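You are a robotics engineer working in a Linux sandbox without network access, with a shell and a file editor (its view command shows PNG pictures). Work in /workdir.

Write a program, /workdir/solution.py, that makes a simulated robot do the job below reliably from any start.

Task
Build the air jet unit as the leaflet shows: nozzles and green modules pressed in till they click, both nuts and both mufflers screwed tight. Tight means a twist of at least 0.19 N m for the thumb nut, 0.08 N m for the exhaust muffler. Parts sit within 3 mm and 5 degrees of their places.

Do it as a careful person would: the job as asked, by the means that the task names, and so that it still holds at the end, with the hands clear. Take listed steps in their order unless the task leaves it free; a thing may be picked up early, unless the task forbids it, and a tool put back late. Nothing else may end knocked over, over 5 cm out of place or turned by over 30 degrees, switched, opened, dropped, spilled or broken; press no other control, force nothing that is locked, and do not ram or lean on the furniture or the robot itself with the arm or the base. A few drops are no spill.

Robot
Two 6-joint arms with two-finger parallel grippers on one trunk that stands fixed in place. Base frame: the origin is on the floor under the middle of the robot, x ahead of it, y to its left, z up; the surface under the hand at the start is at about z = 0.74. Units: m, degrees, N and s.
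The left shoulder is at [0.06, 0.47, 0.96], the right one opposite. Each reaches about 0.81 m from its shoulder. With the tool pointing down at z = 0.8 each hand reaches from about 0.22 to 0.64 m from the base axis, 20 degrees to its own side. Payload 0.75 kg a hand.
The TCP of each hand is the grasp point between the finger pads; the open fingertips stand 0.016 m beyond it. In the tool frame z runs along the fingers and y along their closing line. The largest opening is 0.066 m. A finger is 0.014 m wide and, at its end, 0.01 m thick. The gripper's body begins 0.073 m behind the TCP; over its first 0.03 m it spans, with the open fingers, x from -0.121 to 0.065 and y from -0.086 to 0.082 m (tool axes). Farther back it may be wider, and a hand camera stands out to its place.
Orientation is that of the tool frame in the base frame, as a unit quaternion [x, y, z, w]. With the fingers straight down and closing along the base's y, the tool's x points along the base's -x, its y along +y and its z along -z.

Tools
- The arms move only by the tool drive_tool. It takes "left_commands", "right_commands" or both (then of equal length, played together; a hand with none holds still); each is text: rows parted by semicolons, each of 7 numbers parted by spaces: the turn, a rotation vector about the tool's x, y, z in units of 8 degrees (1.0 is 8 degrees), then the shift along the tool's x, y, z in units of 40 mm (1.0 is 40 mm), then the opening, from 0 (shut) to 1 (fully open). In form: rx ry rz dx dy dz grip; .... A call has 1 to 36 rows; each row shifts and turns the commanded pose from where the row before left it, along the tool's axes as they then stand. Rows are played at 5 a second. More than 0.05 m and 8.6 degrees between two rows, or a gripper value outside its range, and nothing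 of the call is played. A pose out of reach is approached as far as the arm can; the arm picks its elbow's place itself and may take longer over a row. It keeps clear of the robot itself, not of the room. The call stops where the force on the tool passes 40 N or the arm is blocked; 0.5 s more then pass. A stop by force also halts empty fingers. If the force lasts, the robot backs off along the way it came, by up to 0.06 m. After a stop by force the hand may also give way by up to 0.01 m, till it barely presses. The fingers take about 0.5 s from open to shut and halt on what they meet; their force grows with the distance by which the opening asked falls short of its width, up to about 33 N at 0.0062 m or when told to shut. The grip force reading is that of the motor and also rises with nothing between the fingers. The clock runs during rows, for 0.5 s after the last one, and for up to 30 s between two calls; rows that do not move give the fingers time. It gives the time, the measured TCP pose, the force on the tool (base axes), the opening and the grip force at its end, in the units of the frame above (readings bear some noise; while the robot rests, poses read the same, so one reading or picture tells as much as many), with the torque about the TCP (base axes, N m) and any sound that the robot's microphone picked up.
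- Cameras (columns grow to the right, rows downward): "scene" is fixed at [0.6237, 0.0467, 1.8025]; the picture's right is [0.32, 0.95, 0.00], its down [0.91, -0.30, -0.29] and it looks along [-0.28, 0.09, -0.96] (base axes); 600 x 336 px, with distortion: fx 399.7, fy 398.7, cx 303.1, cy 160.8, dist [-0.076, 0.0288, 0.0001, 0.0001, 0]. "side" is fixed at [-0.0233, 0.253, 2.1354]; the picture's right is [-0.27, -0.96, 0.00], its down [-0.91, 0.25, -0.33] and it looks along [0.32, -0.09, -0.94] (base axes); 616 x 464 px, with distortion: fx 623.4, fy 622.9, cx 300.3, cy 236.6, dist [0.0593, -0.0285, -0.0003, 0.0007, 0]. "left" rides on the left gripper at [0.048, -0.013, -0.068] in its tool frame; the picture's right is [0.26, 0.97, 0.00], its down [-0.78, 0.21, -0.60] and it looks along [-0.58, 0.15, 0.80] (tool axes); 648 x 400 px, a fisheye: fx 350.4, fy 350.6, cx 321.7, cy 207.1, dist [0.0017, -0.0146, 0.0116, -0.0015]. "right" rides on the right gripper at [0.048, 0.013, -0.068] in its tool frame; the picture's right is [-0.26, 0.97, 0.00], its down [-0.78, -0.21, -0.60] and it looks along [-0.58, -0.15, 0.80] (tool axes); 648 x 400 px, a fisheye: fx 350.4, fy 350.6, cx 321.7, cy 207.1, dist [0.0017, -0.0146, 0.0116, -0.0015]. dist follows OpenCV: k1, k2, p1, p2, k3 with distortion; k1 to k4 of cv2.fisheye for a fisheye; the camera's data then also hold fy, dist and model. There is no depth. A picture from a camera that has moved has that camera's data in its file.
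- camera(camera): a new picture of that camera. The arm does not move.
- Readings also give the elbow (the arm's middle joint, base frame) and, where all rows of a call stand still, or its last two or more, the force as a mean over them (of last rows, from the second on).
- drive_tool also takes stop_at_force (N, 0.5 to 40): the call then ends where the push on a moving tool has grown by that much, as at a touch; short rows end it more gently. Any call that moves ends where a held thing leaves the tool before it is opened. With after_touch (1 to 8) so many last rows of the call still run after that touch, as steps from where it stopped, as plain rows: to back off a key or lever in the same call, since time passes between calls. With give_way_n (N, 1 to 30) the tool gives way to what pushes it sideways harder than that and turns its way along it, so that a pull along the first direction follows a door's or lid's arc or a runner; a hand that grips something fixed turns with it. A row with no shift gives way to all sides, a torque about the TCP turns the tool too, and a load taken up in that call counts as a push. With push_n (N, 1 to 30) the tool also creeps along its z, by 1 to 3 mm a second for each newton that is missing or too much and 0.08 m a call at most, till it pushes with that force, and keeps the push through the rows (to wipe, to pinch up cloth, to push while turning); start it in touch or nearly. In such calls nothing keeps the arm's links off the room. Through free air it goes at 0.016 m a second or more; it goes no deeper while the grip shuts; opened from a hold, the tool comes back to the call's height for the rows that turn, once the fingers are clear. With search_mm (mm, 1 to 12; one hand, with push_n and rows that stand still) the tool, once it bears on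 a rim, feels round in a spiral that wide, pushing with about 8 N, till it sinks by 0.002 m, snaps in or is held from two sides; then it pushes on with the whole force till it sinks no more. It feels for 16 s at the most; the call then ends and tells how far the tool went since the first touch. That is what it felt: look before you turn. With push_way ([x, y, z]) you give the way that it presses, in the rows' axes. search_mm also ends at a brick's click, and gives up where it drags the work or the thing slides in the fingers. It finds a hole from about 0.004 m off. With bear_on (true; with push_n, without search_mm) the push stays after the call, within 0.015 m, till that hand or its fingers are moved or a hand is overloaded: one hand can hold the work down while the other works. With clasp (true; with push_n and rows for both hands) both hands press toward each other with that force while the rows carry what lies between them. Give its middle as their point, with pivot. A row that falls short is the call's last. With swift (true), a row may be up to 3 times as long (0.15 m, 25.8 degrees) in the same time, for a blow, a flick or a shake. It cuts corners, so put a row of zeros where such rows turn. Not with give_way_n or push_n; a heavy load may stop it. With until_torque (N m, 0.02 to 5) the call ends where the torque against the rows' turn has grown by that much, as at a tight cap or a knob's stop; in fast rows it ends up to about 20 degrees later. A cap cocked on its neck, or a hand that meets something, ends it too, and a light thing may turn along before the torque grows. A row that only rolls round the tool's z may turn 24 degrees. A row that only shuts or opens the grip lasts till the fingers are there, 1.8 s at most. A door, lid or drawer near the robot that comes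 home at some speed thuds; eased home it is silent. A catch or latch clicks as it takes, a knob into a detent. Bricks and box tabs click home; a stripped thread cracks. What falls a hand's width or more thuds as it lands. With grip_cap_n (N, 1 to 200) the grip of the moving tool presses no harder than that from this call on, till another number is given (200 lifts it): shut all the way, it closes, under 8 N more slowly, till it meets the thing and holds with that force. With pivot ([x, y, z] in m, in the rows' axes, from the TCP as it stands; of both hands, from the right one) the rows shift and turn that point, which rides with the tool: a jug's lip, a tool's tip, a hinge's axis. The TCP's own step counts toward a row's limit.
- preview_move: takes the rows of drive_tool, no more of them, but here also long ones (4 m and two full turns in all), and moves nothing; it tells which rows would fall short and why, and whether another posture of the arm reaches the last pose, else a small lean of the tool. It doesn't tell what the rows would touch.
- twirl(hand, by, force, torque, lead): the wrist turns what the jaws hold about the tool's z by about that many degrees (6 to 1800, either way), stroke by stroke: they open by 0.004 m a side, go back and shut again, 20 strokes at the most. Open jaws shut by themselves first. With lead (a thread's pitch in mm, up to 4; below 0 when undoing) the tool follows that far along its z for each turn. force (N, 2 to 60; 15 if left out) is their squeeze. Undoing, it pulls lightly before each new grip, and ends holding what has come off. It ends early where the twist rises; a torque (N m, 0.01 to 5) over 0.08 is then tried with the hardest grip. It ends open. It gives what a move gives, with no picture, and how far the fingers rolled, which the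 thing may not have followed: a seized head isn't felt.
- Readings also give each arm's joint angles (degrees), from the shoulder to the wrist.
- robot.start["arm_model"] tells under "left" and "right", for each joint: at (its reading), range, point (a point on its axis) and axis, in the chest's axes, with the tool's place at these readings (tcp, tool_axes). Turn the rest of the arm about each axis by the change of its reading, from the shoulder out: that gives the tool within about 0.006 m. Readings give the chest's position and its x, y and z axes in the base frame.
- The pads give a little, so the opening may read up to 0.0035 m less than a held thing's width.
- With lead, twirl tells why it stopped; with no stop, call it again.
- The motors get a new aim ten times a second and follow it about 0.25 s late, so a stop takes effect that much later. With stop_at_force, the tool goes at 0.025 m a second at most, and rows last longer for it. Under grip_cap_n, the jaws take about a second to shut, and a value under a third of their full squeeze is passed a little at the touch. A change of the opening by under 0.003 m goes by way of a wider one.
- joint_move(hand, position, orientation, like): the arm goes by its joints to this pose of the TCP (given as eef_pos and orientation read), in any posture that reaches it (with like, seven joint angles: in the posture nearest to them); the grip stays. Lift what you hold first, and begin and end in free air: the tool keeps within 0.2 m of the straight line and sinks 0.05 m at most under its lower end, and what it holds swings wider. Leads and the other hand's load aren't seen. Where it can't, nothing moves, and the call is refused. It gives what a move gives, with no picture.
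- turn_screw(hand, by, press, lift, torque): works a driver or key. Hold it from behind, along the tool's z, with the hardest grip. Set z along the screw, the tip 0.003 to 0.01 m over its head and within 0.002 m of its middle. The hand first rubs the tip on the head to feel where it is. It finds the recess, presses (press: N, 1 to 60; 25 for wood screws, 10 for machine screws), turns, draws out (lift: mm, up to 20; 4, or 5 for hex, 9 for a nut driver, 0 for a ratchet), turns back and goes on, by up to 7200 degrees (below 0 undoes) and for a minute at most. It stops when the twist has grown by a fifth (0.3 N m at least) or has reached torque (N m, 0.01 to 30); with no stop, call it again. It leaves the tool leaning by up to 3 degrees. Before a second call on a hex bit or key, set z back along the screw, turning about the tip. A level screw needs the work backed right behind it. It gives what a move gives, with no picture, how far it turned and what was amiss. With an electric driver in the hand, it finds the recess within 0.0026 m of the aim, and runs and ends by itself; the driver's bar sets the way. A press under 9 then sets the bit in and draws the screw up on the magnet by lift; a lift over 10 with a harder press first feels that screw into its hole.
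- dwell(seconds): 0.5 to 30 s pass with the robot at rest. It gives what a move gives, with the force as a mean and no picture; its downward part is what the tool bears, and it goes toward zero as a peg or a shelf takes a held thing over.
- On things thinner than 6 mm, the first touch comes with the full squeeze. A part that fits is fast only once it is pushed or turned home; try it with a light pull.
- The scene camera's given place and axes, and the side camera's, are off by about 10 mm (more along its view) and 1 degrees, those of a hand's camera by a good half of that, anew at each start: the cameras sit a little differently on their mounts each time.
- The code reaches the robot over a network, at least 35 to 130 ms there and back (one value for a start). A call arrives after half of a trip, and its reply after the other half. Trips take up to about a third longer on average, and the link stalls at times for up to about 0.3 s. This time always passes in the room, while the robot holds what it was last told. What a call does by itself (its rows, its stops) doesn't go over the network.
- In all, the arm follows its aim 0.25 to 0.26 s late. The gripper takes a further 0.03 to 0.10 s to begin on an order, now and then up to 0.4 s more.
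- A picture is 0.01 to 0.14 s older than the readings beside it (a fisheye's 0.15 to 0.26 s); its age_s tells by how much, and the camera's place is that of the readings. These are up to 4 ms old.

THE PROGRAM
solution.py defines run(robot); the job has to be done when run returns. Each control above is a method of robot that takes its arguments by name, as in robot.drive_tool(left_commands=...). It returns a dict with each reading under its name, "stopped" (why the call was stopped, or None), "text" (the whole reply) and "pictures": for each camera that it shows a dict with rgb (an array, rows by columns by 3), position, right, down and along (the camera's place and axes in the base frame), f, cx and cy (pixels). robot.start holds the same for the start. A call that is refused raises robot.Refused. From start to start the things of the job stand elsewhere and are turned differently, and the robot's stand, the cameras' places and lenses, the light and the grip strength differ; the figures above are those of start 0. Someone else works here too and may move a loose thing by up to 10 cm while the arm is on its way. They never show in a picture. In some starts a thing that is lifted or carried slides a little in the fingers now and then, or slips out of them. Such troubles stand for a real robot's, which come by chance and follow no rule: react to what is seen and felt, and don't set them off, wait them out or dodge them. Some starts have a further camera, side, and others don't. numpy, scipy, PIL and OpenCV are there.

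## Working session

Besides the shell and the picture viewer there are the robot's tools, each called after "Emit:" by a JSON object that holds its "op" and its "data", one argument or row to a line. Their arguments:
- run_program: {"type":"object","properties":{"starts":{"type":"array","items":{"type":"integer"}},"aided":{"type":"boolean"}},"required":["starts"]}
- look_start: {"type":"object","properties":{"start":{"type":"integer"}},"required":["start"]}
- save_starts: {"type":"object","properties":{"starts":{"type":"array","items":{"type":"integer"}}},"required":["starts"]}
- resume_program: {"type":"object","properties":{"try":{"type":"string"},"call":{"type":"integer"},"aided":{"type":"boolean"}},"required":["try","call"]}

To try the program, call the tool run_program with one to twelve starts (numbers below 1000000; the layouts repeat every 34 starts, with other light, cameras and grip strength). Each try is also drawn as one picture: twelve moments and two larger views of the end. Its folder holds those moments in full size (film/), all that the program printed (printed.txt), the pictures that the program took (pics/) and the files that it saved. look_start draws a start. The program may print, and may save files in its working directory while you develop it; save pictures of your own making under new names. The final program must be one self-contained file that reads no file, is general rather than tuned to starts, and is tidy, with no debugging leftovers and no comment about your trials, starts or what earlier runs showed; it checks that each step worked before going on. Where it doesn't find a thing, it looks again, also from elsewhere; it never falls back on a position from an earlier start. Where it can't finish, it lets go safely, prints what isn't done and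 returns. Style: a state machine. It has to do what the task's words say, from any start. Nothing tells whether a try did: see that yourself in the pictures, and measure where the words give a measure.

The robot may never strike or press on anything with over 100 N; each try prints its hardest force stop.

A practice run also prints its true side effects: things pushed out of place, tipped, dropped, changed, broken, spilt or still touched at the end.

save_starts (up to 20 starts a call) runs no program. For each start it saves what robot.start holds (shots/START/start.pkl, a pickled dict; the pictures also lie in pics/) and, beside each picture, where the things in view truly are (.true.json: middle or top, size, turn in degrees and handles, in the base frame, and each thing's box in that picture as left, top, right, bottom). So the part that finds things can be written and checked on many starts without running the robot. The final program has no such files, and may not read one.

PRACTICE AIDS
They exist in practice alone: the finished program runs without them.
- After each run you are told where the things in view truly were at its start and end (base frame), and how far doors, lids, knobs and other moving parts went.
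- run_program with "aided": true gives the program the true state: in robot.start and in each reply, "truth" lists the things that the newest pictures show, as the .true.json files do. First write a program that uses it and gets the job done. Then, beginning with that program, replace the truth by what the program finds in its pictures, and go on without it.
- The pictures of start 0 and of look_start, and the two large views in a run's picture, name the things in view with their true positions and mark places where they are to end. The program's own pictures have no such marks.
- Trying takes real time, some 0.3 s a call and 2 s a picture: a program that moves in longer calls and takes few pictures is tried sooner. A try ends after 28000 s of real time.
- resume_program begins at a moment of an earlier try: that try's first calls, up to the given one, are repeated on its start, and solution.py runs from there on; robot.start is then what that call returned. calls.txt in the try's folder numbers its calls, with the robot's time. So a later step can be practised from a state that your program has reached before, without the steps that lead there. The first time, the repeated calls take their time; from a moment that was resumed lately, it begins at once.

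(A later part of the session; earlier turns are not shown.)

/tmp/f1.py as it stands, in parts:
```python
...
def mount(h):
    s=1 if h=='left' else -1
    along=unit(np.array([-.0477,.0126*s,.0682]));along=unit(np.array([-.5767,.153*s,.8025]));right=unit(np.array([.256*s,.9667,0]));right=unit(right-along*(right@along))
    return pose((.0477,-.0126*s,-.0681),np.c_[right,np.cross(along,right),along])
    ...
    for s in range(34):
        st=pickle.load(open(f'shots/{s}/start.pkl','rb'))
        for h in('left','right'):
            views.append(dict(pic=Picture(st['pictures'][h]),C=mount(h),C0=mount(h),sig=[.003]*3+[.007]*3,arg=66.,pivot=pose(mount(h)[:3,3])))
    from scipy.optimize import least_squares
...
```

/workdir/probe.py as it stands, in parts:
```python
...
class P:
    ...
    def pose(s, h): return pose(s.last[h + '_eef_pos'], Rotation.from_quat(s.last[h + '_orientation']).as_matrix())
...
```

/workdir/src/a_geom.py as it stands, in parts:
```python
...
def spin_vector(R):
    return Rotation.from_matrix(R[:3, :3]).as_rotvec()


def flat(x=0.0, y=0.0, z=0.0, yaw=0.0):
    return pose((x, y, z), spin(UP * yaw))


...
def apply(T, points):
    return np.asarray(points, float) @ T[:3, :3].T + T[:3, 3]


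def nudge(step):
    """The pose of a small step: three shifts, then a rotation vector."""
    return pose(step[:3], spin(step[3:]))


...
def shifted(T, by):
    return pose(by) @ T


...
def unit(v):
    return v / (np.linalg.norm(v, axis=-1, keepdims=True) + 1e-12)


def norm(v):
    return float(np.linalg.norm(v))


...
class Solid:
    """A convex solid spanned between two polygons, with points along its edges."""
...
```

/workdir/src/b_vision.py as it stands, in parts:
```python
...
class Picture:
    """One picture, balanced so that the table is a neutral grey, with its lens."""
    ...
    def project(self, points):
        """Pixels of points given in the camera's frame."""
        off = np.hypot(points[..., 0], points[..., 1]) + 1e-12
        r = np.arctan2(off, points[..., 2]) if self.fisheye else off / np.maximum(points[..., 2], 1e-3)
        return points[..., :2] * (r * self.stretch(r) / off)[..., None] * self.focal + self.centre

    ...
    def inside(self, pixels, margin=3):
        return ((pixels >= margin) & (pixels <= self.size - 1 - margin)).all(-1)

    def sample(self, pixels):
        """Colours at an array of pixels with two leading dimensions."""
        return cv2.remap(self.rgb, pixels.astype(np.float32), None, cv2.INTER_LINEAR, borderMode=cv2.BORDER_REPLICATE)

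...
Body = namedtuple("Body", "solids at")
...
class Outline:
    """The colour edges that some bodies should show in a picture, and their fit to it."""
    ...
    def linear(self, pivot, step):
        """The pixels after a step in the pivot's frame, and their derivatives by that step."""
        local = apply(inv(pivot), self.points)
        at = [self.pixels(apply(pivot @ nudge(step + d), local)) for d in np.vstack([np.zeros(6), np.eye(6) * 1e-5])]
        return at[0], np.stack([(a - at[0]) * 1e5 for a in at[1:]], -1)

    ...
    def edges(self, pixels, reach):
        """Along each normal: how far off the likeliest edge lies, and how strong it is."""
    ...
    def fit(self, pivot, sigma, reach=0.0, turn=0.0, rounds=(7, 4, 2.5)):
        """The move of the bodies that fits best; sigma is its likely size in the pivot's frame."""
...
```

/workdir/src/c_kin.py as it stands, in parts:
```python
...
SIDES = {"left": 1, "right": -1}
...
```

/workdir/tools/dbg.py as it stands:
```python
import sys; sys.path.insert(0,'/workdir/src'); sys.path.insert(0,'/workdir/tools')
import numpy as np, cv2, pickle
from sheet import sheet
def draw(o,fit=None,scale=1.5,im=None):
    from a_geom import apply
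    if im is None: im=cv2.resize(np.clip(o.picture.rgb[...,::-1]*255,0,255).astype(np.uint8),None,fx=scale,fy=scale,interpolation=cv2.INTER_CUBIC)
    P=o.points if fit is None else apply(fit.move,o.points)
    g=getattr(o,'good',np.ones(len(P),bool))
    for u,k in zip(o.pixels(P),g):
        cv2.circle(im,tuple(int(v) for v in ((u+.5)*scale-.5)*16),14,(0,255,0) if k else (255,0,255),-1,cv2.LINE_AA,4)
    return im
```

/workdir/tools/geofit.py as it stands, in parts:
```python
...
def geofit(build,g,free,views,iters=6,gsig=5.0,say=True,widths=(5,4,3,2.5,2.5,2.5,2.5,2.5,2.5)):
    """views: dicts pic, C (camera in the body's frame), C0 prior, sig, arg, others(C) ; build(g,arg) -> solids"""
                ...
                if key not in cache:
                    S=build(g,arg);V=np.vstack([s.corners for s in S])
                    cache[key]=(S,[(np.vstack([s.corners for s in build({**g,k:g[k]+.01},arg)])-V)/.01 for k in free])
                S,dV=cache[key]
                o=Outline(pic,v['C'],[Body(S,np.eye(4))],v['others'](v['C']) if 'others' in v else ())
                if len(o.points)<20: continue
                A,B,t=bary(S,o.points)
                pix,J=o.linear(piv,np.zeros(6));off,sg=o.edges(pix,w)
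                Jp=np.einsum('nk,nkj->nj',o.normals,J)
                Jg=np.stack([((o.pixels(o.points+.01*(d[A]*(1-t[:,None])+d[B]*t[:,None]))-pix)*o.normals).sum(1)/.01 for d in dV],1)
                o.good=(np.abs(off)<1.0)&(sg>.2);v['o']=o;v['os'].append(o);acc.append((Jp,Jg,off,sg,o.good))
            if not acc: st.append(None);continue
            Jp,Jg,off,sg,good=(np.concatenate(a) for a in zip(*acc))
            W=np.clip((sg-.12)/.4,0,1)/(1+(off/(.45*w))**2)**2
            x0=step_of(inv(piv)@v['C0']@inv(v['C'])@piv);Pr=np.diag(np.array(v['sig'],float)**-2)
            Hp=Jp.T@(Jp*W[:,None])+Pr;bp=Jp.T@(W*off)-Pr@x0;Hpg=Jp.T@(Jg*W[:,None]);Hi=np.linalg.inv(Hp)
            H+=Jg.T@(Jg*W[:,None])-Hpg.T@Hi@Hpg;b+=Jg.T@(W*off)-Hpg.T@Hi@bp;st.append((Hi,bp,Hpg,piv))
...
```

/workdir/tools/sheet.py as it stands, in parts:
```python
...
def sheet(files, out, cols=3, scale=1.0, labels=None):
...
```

View /workdir/v/a.png

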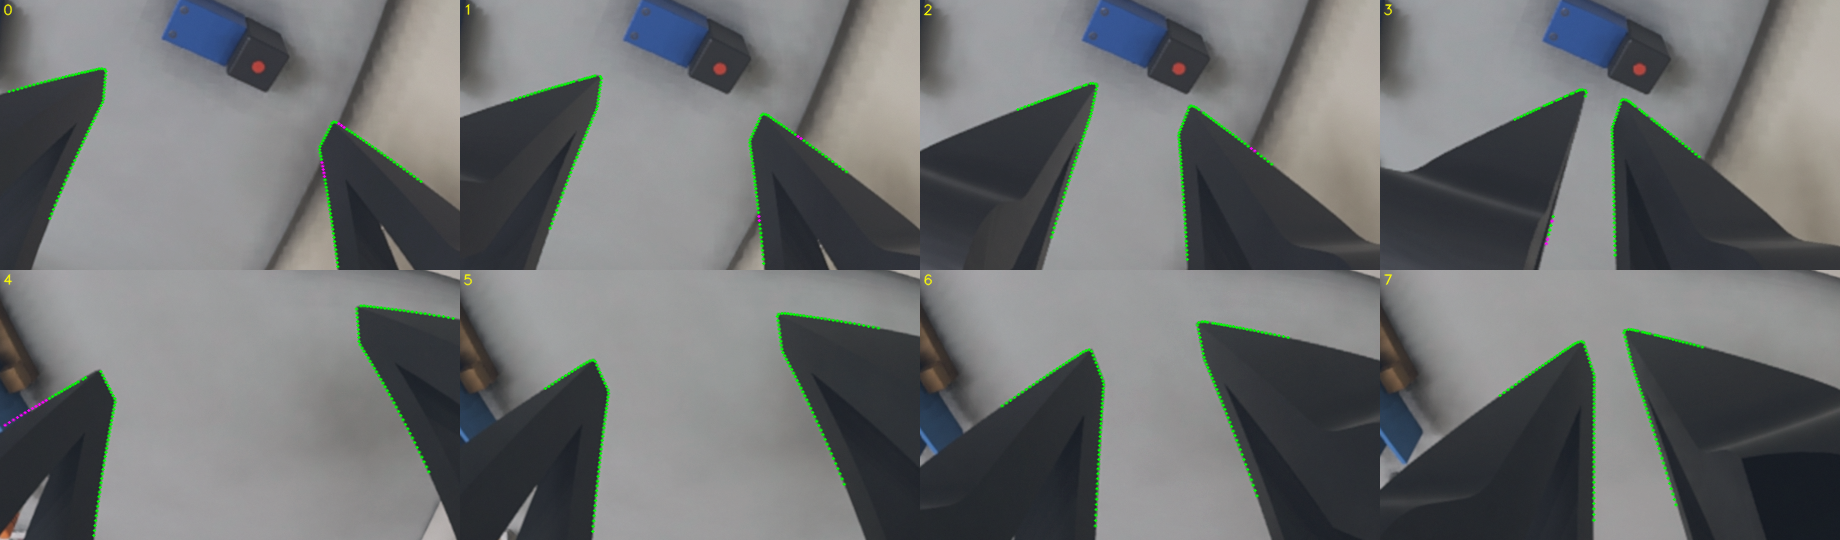

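```bash
cd /workdir; cat > /tmp/f3.py <<'E'
import sys,time,glob; sys.path.insert(0,'tools');sys.path.insert(0,'/tmp')
from f1 import *
def build(g,w):
    out=[]
    for s in(-1,1):
        def ring(z,a,b,t,y,x,dz): return np.array([[x+a,w/2+y,z+dz],[x-a,w/2+y,z-dz],[x-b,w/2+y+t,z-dz],[x+b,w/2+y+t,z+dz]])*[MM,s*MM,MM]
        A=ring(g['zt'],g['a0'],g['a0'],g['t0'],g['y0'],g['x0'],g['dz']);B=ring(-20,g['a1'],g['a1']+g['db'],g['t1'],g['y1'],g['x0']+g['x1'],0)
        S=Solid(A,B,'finger');k=S.faces.max(1)!=5;S.points,S.ways,S.faces=S.points[k],S.ways[k],S.faces[k];out.append(S)
    return out
g=dict(x0=0,x1=0,dz=0,zt=16,a0=5.04,t0=1.66,y0=0,a1=16.7,db=-4,t1=14,y1=3.3)
views=[]
def init(v,pic,w):
    for it in range(3):
        o=Outline(pic,v['C'],[Body(build(g,w),np.eye(4))]);f=o.fit(v['pivot'],[.004,.004,.004,.004,.004,.004],reach=.012*(it==0),rounds=(20,12,6));v['C']=inv(f.move)@v['C']
for d in sorted(glob.glob('runs/005_*')):
    st,L=pickle.load(open(d+'/log.pkl','rb'))
    for h in('left','right'):
        many=[(Picture(e['rep']['pictures'][h]),e['last'][h+'_width']*1e3) for e in L if e['kind']=='pic' and e['tag']=='fing' and e['hand']==h]
        v=dict(many=many,C=mount(h),C0=mount(h),sig=[.005]*3+[.007]*3,pivot=pose(mount(h)[:3,3]));views.append(v);init(v,*many[0])
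def rep(views):
    E=np.array([np.r_[(v['C']-v['C0'])[:3,3],spin_vector(v['C']@inv(v['C0']))] for v in views if v['score']>.7]);print(len(E),np.round(E.mean(0)*1e3,2),np.round(E.std(0)*1e3,2))
g=geofit(build,g,['a0','t0','y0','a1','t1','y1','db','x1','dz'],views,iters=16,gsig=5,widths=(10,8,6,5,4,3,3,2.5));rep(views)
v2=[]
for s in range(34):
    st=pickle.load(open(f'shots/{s}/start.pkl','rb'))
    for h in('left','right'):
        v=dict(pic=Picture(st['pictures'][h]),C=mount(h),C0=mount(h),sig=[.005]*3+[.007]*3,arg=66.,pivot=pose(mount(h)[:3,3]));v2.append(v);init(v,v['pic'],66)
geofit(build,g,['db'],v2,iters=8,gsig=.001,widths=(6,5,4,3,3,2.5));rep(v2)
E
python3 /tmp/f3.py
```

```text
0 [0.459 0.93 ]
15 [0.232 0.966]
a0=4.98~0.03, t0=1.65~0.06, y0=-0.04~0.02, a1=14.63~0.19, t1=14.17~0.10, y1=3.54~0.03, db=0.66~0.37, x1=-3.27~0.22, dz=0.09~0.07
8 [-2.02 -0.98  0.2  -0.62 -0.01 -0.35] [4.95 5.59 4.38 4.29 5.41 4.15]
0 [0.216 0.926]
7 [0.155 0.928]
db=0.66~0.00
68 [-4.51 -0.16  1.   -0.98  0.67 -0.38] [4.61 3.85 5.84 4.71 4.6  5.23]
```

```bash
cd /workdir; cat > src/d_hand.py <<'E'
from c_kin import *


# ---------------------------------------------------------------- the hand

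FULL_OPENING = 0.066
TIP_X, TIP_Z = 4.0, 16.0


def finger_slice(z, width, side, grow=0.0):
    """A finger's cross-section at a height z (mm) in the tool's frame."""
    back = TIP_Z - z
    x, half = TIP_X - 0.091 * back, 5.0 + 0.268 * back + grow
    inner = width / MM / 2 + 0.098 * back - grow
    outer = inner + 1.65 + 0.348 * back + 2 * grow
    rim = half + 0.018 * back
    return np.array([[x + half, inner, z], [x - half, inner, z], [x - rim, outer, z], [x + rim, outer, z]]) * [MM, side * MM, MM]


def finger_tips(width):
    """The fingers' ends, whose outline tells where the camera sits."""
    tips = [Solid(finger_slice(TIP_Z, width, side), finger_slice(-20, width, side), "finger") for side in (-1, 1)]
    for tip in tips:
        real = tip.faces.max(1) < 5
        tip.points, tip.ways, tip.faces = tip.points[real], tip.ways[real], tip.faces[real]
    return tips


def finger_shades(width):
    """The fingers and their roots, a little oversize: what they may hide from the camera."""
    shades = []
    for side in (-1, 1):
        shades.append(Solid(finger_slice(TIP_Z + 0.5, width, side, 0.3), finger_slice(-60, width, side, 1.0), None))
        shades.append(box(-2, side * (width / MM / 2 + 28), -70, -27, 40, 36, None))
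    return shades


def nominal_mount(side):
    along, right = unit(np.array([-0.5767, 0.153 * side, 0.8025])), np.array([0.256 * side, 0.9667, 0])
    right = unit(right - along * (right @ along))
    return pose((0.0477, -0.0126 * side, -0.0681), np.c_[right, np.cross(along, right), along])


def find_mount(mount, shots):
    """The camera's pose on the hand, from pictures of the fingers at several openings."""
    sigma = np.r_[[5 * MM] * 3, [0.3 * DEG] * 3]
    prior, pivot, step = np.diag(sigma ** -2), pose(mount[:3, 3]), np.zeros(6)
    picture, width = shots[0]
    step[:3] = max((Outline(picture, shifted(mount, -UP * z), [Body(finger_tips(width), np.eye(4))])
                    .fit(pivot, sigma, reach=0.016, rounds=(14, 8, 4))._replace(spread=z) for z in (-0.008, 0, 0.008)),
                   key=lambda fit: fit.score).move[:3, 3]
    for reach in (20, 14, 9, 6, 4, 3, 2.5, 2.5):
        camera = inv(pivot @ nudge(step) @ inv(pivot)) @ mount
        known, pull, good = prior.copy(), -prior @ step, []
        for picture, width in shots:
            outline = Outline(picture, camera, [Body(finger_tips(width), np.eye(4))])
            pixels, slope = outline.linear(pivot, np.zeros(6))
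            offset, strength = outline.edges(pixels, reach)
            slope = np.einsum("nk,nkj->nj", outline.normals, slope)
            weight = np.clip((strength - 0.12) / 0.4, 0, 1) / (1 + (offset / (0.5 * reach)) ** 2) ** 2
            known += slope.T @ (slope * weight[:, None])
            pull += slope.T @ (weight * offset)
            good += list((np.abs(offset) < 1) & (strength > 0.2))
        step = step + np.linalg.solve(known, pull)
    return inv(pivot @ nudge(step) @ inv(pivot)) @ mount, float(np.mean(good))
E
cat > tools/data5.py <<'E'
import sys,time,glob; sys.path.insert(0,'/workdir/tools')
from geofit import *
from d_hand import *
def rp(r,h): return pose(r[h + '_eef_pos'], Rotation.from_quat(r[h + '_orientation']).as_matrix())
def load(d):
    st,L=pickle.load(open(d+'/log.pkl','rb'));mt={}
    for h,k in SIDES.items():
        many=[(Picture(e['rep']['pictures'][h]),e['last'][h+'_width']) for e in L if e['kind']=='pic' and e['tag']=='fing' and e['hand']==h]
        mt[h],sc=find_mount(nominal_mount(k),many)
    return st,L,mt
def shade(mt,w):
    S=finger_shades(w)
    return lambda C:[Body(S,C@inv(mt))]
E
cat > /tmp/m1.py <<'E'
import sys; sys.path.insert(0,'tools')
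from data5 import *
def build(g,arg=None):
    X=[(i-1.5)*g['pitch'] for i in range(4)];t=g['top']
    S=[box(0,0,0,t,270,150,'grey',False),box(0,g['sy'],t,t+g['sh'],g['sl'],g['sw'],'dark')]
    for x in X: S+=[dot(x,g['oy'],t+g['oz'],g['od'],'dark'),dot(x,g['oy'],t+g['oz']+.1,g['oi'],'grey'),rod(x,g['fy'],t,t+g['fh'],g['fd'],'brass'),rod(x,g['fy'],t+g['fh'],t+g['fh']+g['ch'],g['cd'],'dark')]
    for s in(-1,1): S+=[rod(s*g['px'],g['py'],t,t+g['ph'],g['pd'],'brass'),rod(s*105,17,t,67,6,None,traced=False)]
    return S
g=dict(pitch=42,top=22,sy=-52,sh=9,sl=162,sw=32,oy=17,oz=.2,od=9.5,oi=7,fy=61,fh=6,fd=16,ch=2,cd=13,px=116,py=-46,ph=5,pd=17)
if __name__=='__main__':
    views=[];S=build(g)
    for d in sorted(glob.glob('runs/005_*')):
        st,L,mt=load(d);m=[t for t in st['truth'] if t['name']=='valve manifold'][0];M=flat(*m['centre'][:2],.74,m['yaw']*DEG)
        for e in L:
            if e['kind']=='pic' and e['tag']=='man':
                p=Picture(e['rep']['pictures']['left']);C=inv(M)@rp(e['last'],'left')@mt['left'];v=dict(pic=p,C0=C,sig=[.02]*3+[.1]*3,others=shade(mt['left'],.066))
                for it in range(2):
                    o=Outline(p,C,[Body(S,np.eye(4))],v['others'](C));f=o.fit(np.eye(4),[.02,.02,.01,.05,.05,.1],reach=.02*(it==0),turn=.1);C=inv(f.move)@C
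                v['C']=C
                if f.score>.4 and f.count>150: views.append(v)
    print(len(views))
    g=geofit(build,g,[k for k in g if k not in('top','oy','px')],views,iters=8)
    print(np.round([v['score'] for v in views],2))
    pickle.dump([(v['pic'],v['C']) for v in views],open('/tmp/mviews.pkl','wb'))
    sheet([draw(v['o']) for v in views[3::22]],'v/a.png',2,1)
E
time python3 /tmp/m1.py
```

```text
76
0 [0.734 0.635]
7 [0.212 0.939]
pitch=42.00~0.02, sy=-53.46~1.80, sh=8.13~0.06, sl=163.73~0.07, sw=33.90~0.03, oz=0.20~5.00, od=9.50~5.00, oi=7.00~5.00, fy=61.49~1.80, fh=9.22~0.06, fd=14.54~0.04, ch=1.56~0.08, cd=13.66~0.05, py=-45.47~1.80, ph=7.30~0.07, pd=17.26~0.04
[0.96 0.93 0.98 1.   0.94 0.94 0.97 0.99 0.96 0.96 0.98 0.97 0.89 0.88
 0.97 0.96 0.98 0.98 0.95 0.98 0.81 0.93 0.65 0.91 0.95 0.82 0.93 0.96
 0.9  0.97 0.93 0.89 0.75 0.89 0.7  1.   0.98 0.92 0.93 1.   1.   0.94
 0.93 0.99 1.   0.99 1.   0.97 0.89 0.91 0.78 0.97 1.   0.98 0.93 0.95
 0.93 0.98 0.97 0.96 1.   0.91 0.96 0.95 0.99 0.95 0.9  0.98 0.97 0.95
 0.98 0.98 0.98 0.92 0.93 0.98]
real	0m56.688s
user	1m15.971s
sys	0m3.931s
```

View /workdir/v/a.png

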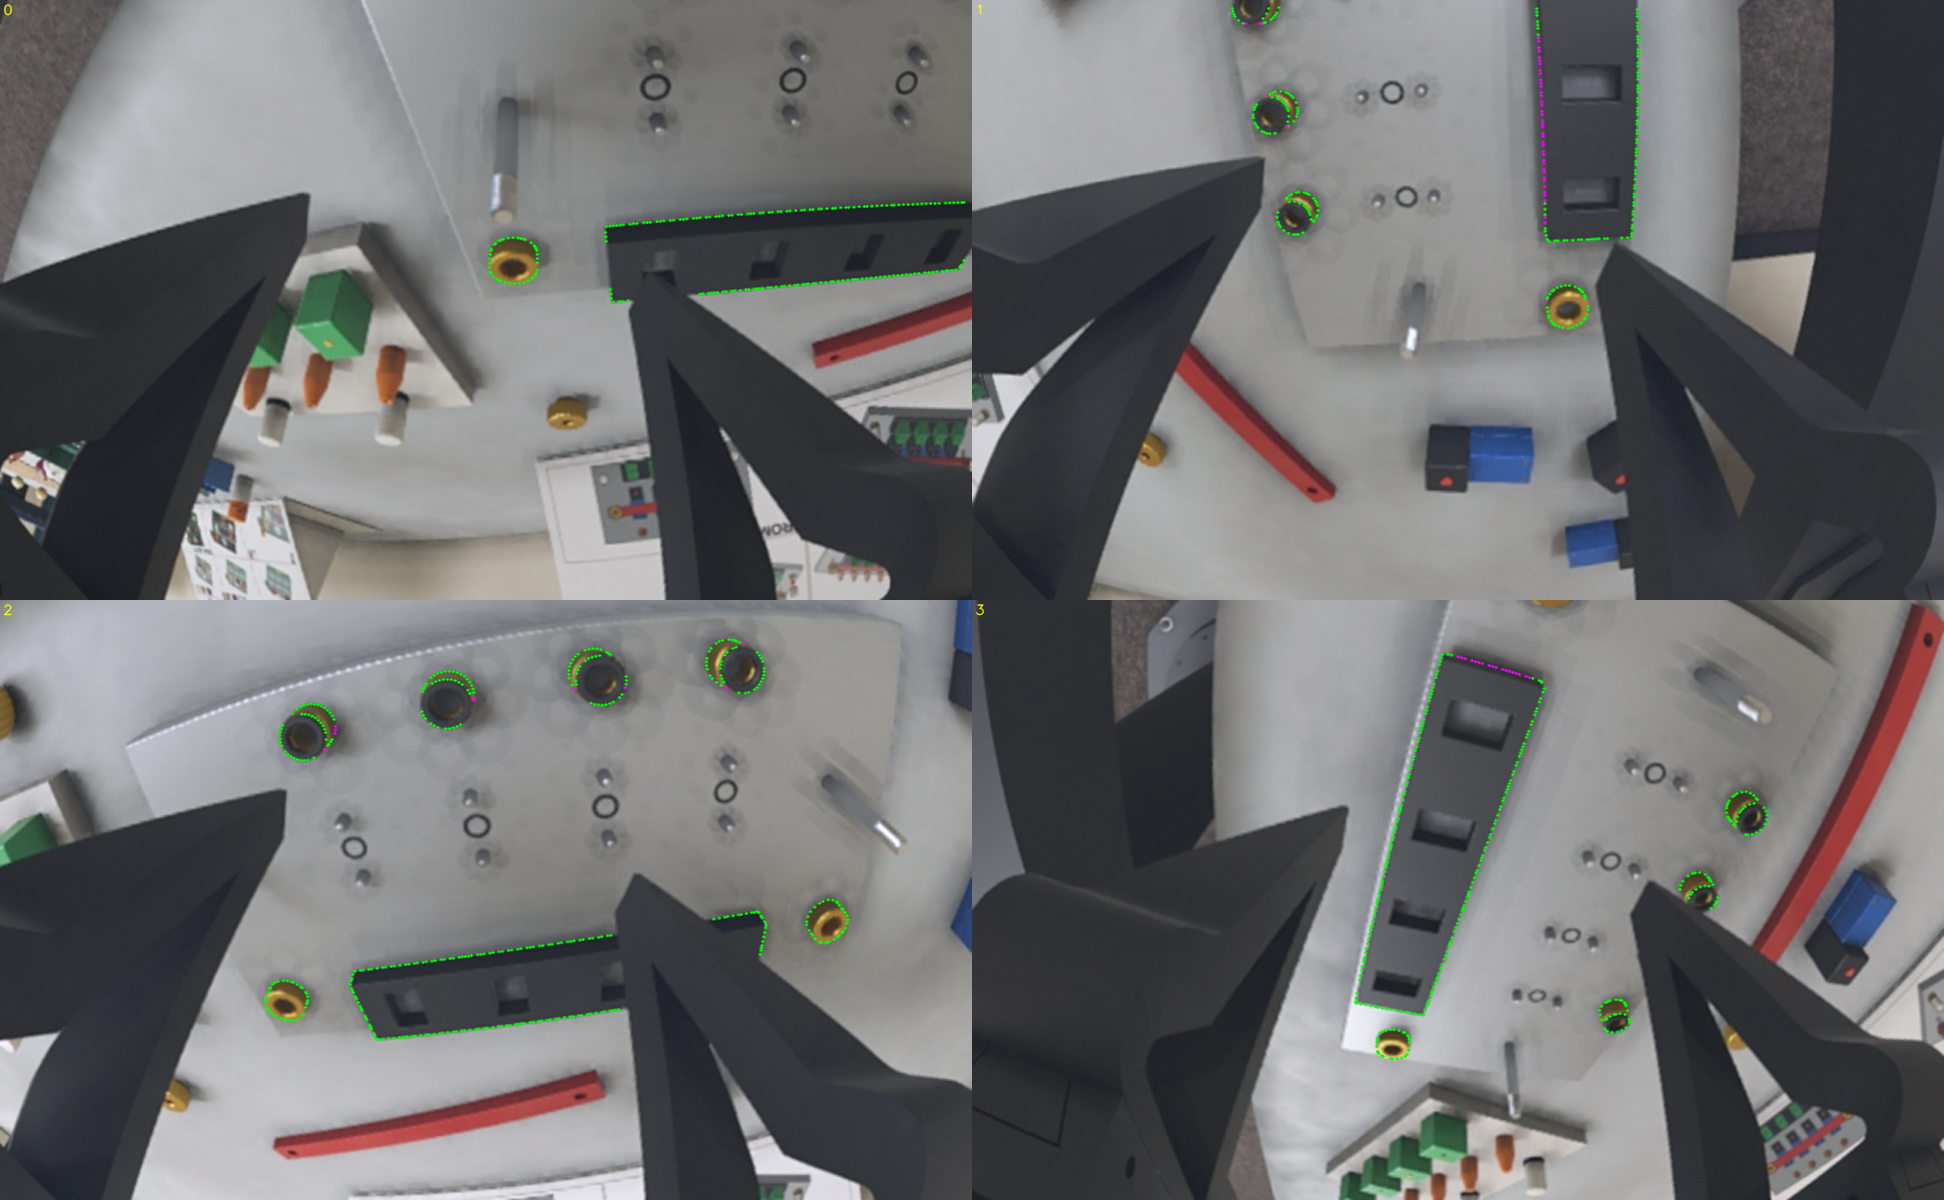

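```bash
cd /workdir; cat > tools/ortho.py <<'E'
from geofit import *
def ortho(views,x0,x1,y0,y1,z,res=.2,grid=5,maxd=1,gain=1.3,vertical=False):
    X,Y=np.meshgrid(np.arange(x0,x1,res),np.arange(y1,y0,-res));P=np.dstack([X,Y,np.full_like(X,z)])*MM
    if vertical: P=P[...,[0,2,1]]
    st=[]
    for p,C in views:
        Q=apply(inv(C),P);u=p.project(Q);ok=p.inside(u)&(np.linalg.norm(Q,axis=-1)<maxd)&(u[...,1]<400-np.abs(u[...,0]-324)*1.3+0)|(p.inside(u)&(u[...,1]<110)&(np.linalg.norm(Q,axis=-1)<maxd))
        if ok.mean()>.1:
            a=p.sample(u);a[~ok]=np.nan;st.append(a)
    im=np.clip(np.nan_to_num(np.nanmedian(st,0))[...,::-1]*255*gain,0,255).astype(np.uint8).copy()
    for x in np.arange(np.ceil(x0/grid)*grid,x1,grid):
        c=int(round((x-x0)/res));im[-8:,c:c+1]=(0,255,255);im[::6,c:c+1]=(0,255,255)
        if x%(2*grid)==0: cv2.putText(im,'%g'%x,(c+2,im.shape[0]-10),0,.38,(255,255,0),1)
    for y in np.arange(np.ceil(y0/grid)*grid,y1,grid):
        r=int(round((y1-y)/res));im[r:r+1,:8]=(0,255,255);im[r:r+1,::6]=(0,255,255)
        if y%(2*grid)==0: cv2.putText(im,'%g'%y,(9,r+4),0,.38,(255,255,0),1)
    return im
E
cat > /tmp/o1.py <<'E'
import sys,warnings; sys.path.insert(0,'tools');warnings.simplefilter('ignore')
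from ortho import *
V=pickle.load(open('/tmp/mviews.pkl','rb'))
J=[(5,40,0,35,22),(5,40,0,35,27),(5,40,0,35,29),(5,40,-71,-36,30.1),(5,40,44,79,32.8),(100,140,-80,-35,22),(100,135,-63,-28,29.3),(88,123,0,35,22),(88,123,0,35,67),(88,123,0,35,65),(105,140,45,80,22),(-140,-105,45,80,22)]
sheet([ortho(V,*j,res=.1)[:350,:400] if j[1]-j[0]<40 else ortho(V,*j,res=.13) for j in J],'v/a.png',4,1,[str(j) for j in J])
E
python3 /tmp/o1.py
```

```text
(no output)
```

View /workdir/v/a.png

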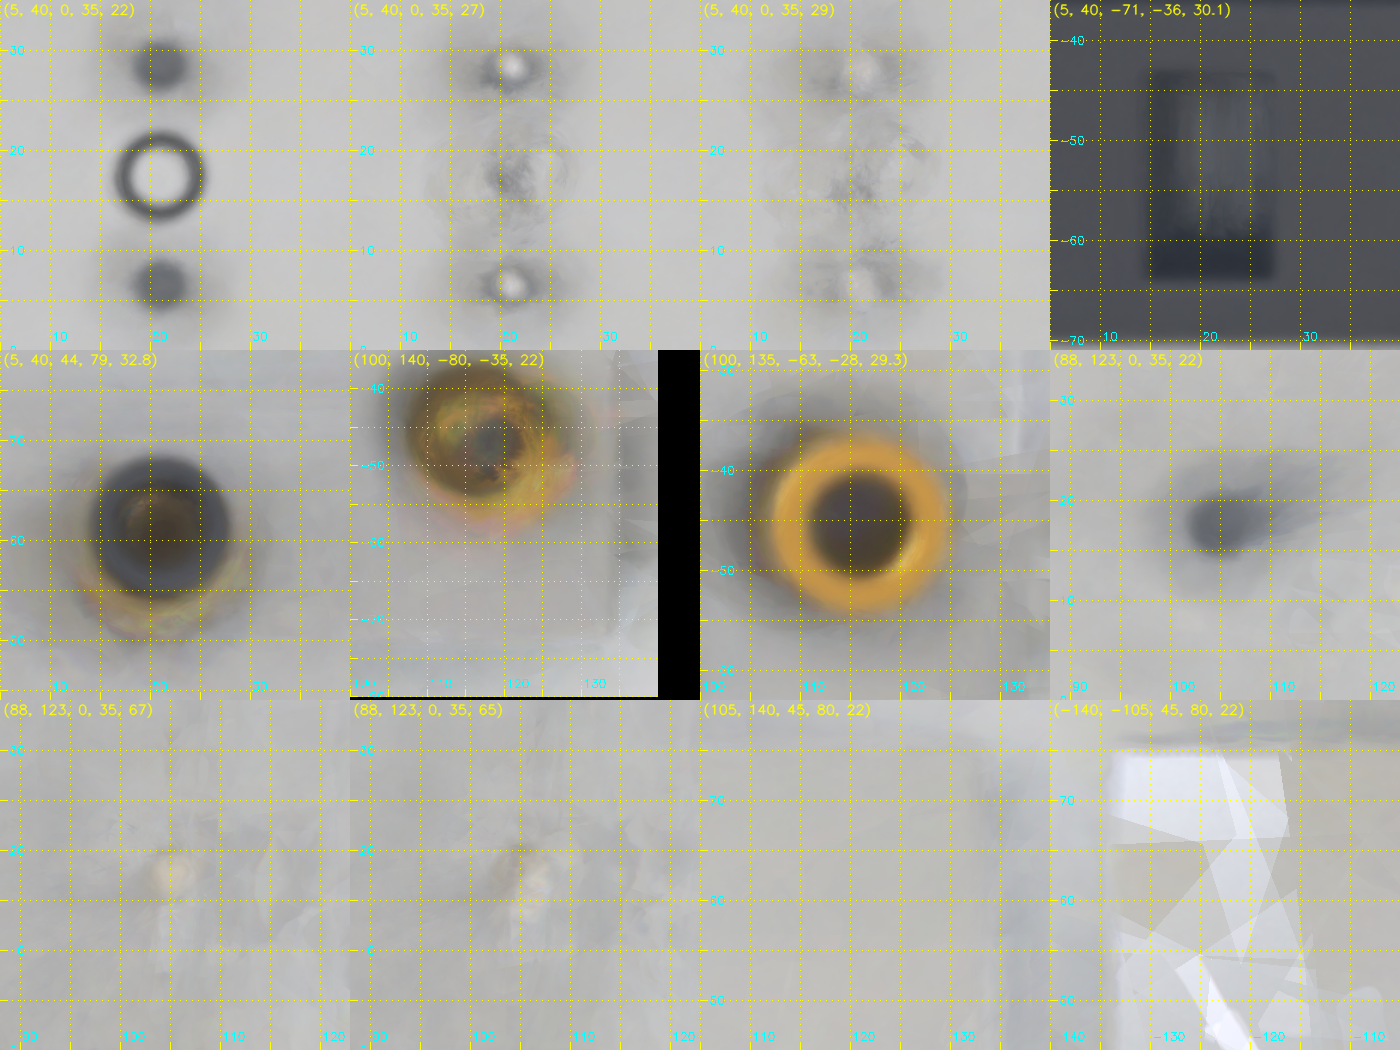

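```bash
cd /workdir
cat > /tmp/t2.py <<'E'
import sys,warnings; sys.path.insert(0,'tools');warnings.simplefilter('ignore')
from data5 import *
from ortho import *
def build(g,arg=None):
    t=g['top'];S=[box(-5,0,0,t,145,180,'grey',False)]
    for y in(-69,-23,23,69):
        S+=[rod(0,y,t,g['nz'],g['nd'],'orange'),rod(0,y,g['nz'],43,g['nd'],'orange',g['nt']),dot(0,y,43,g['nb'],'dark'),box(g['mx'],y,t,g['mz'],g['ml'],g['mw'],'green'),dot(g['mx'],y,g['mz']+g['lz'],g['ld'],'brass')]
    for y in(-46,46): S+=[rod(g['ux'],y,t,t+g['uh'],g['ud'],'dark'),rod(g['ux'],y,t+g['uh'],44,g['uD'],'white')]
    return S
g=dict(top=16,nz=31,nd=14,nt=7,nb=3.5,mx=-55,mz=41,ml=28,mw=20,lz=.5,ld=4,ux=50,uh=5,ud=17,uD=16)
if __name__=='__main__':
    views=[];S=build(g)
    for d in sorted(glob.glob('runs/005_*')):
        st,L,mt=load(d);nz=[t for t in st['truth'] if t['name']=='air nozzle'];c=np.mean([t['centre'] for t in nz],0);M=flat(c[0],c[1],.74,(nz[0]['yaw']-180)*DEG)
        for e in L:
            if e['kind']=='pic' and e['tag']=='tray':
                p=Picture(e['rep']['pictures']['right']);C=inv(M)@rp(e['last'],'right')@mt['right'];v=dict(pic=p,C0=C,sig=[.02]*3+[.1]*3,others=shade(mt['right'],.066))
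                for it in range(2):
                    o=Outline(p,C,[Body(S,np.eye(4))],v['others'](C));f=o.fit(np.eye(4),[.02,.02,.01,.05,.05,.1],reach=.02*(it==0),turn=.1);C=inv(f.move)@C
                v['C']=C
                if f.score>.3 and f.count>100: views.append(v)
    print(len(views))
    g=geofit(build,g,list(g),views,iters=9)
    print(np.round([v['score'] for v in views],2))
    V=[(v['pic'],v['C']) for v in views];pickle.dump(V,open('/tmp/tviews.pkl','wb'))
    sheet([draw(v['o']) for v in views[3::30]]+[ortho(V,-100,100,-105,105,g['top'],res=.35,grid=10),np.hstack([ortho(V,35,65,31,61,z,res=.1) for z in (42,44,46)])],'v/a.png',2,1)
E
time python3 /tmp/t2.py
```

```text
64
0 [0.61  0.788]
8 [0.248 0.957]
top=14.19~0.04, nz=29.67~0.06, nd=13.95~0.02, nt=6.24~0.03, nb=2.60~0.02, mx=-55.04~0.02, mz=41.30~0.04, ml=27.16~0.02, mw=19.08~0.02, lz=0.71~0.04, ld=3.64~0.02, ux=50.12~0.03, uh=4.63~0.09, ud=17.79~0.04, uD=16.93~0.11
[0.96 0.93 0.88 0.99 0.95 0.88 0.91 0.96 0.96 0.94 0.88 0.94 0.96 0.95
 1.   1.   1.   0.96 0.86 1.   0.96 1.   1.   0.98 0.93 0.97 0.93 0.96
 0.94 0.98 1.   0.99 0.92 0.99 0.83 1.   0.98 1.   0.93 0.96 0.95 0.99
 0.91 0.95 1.   0.93 1.   1.   0.98 0.96 0.92 1.   0.96 0.92 0.94 0.97
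 0.97 0.98 0.9  0.96 0.98 0.95 1.   0.99]
real	1m13.108s
user	1m23.923s
sys	0m13.852s
```

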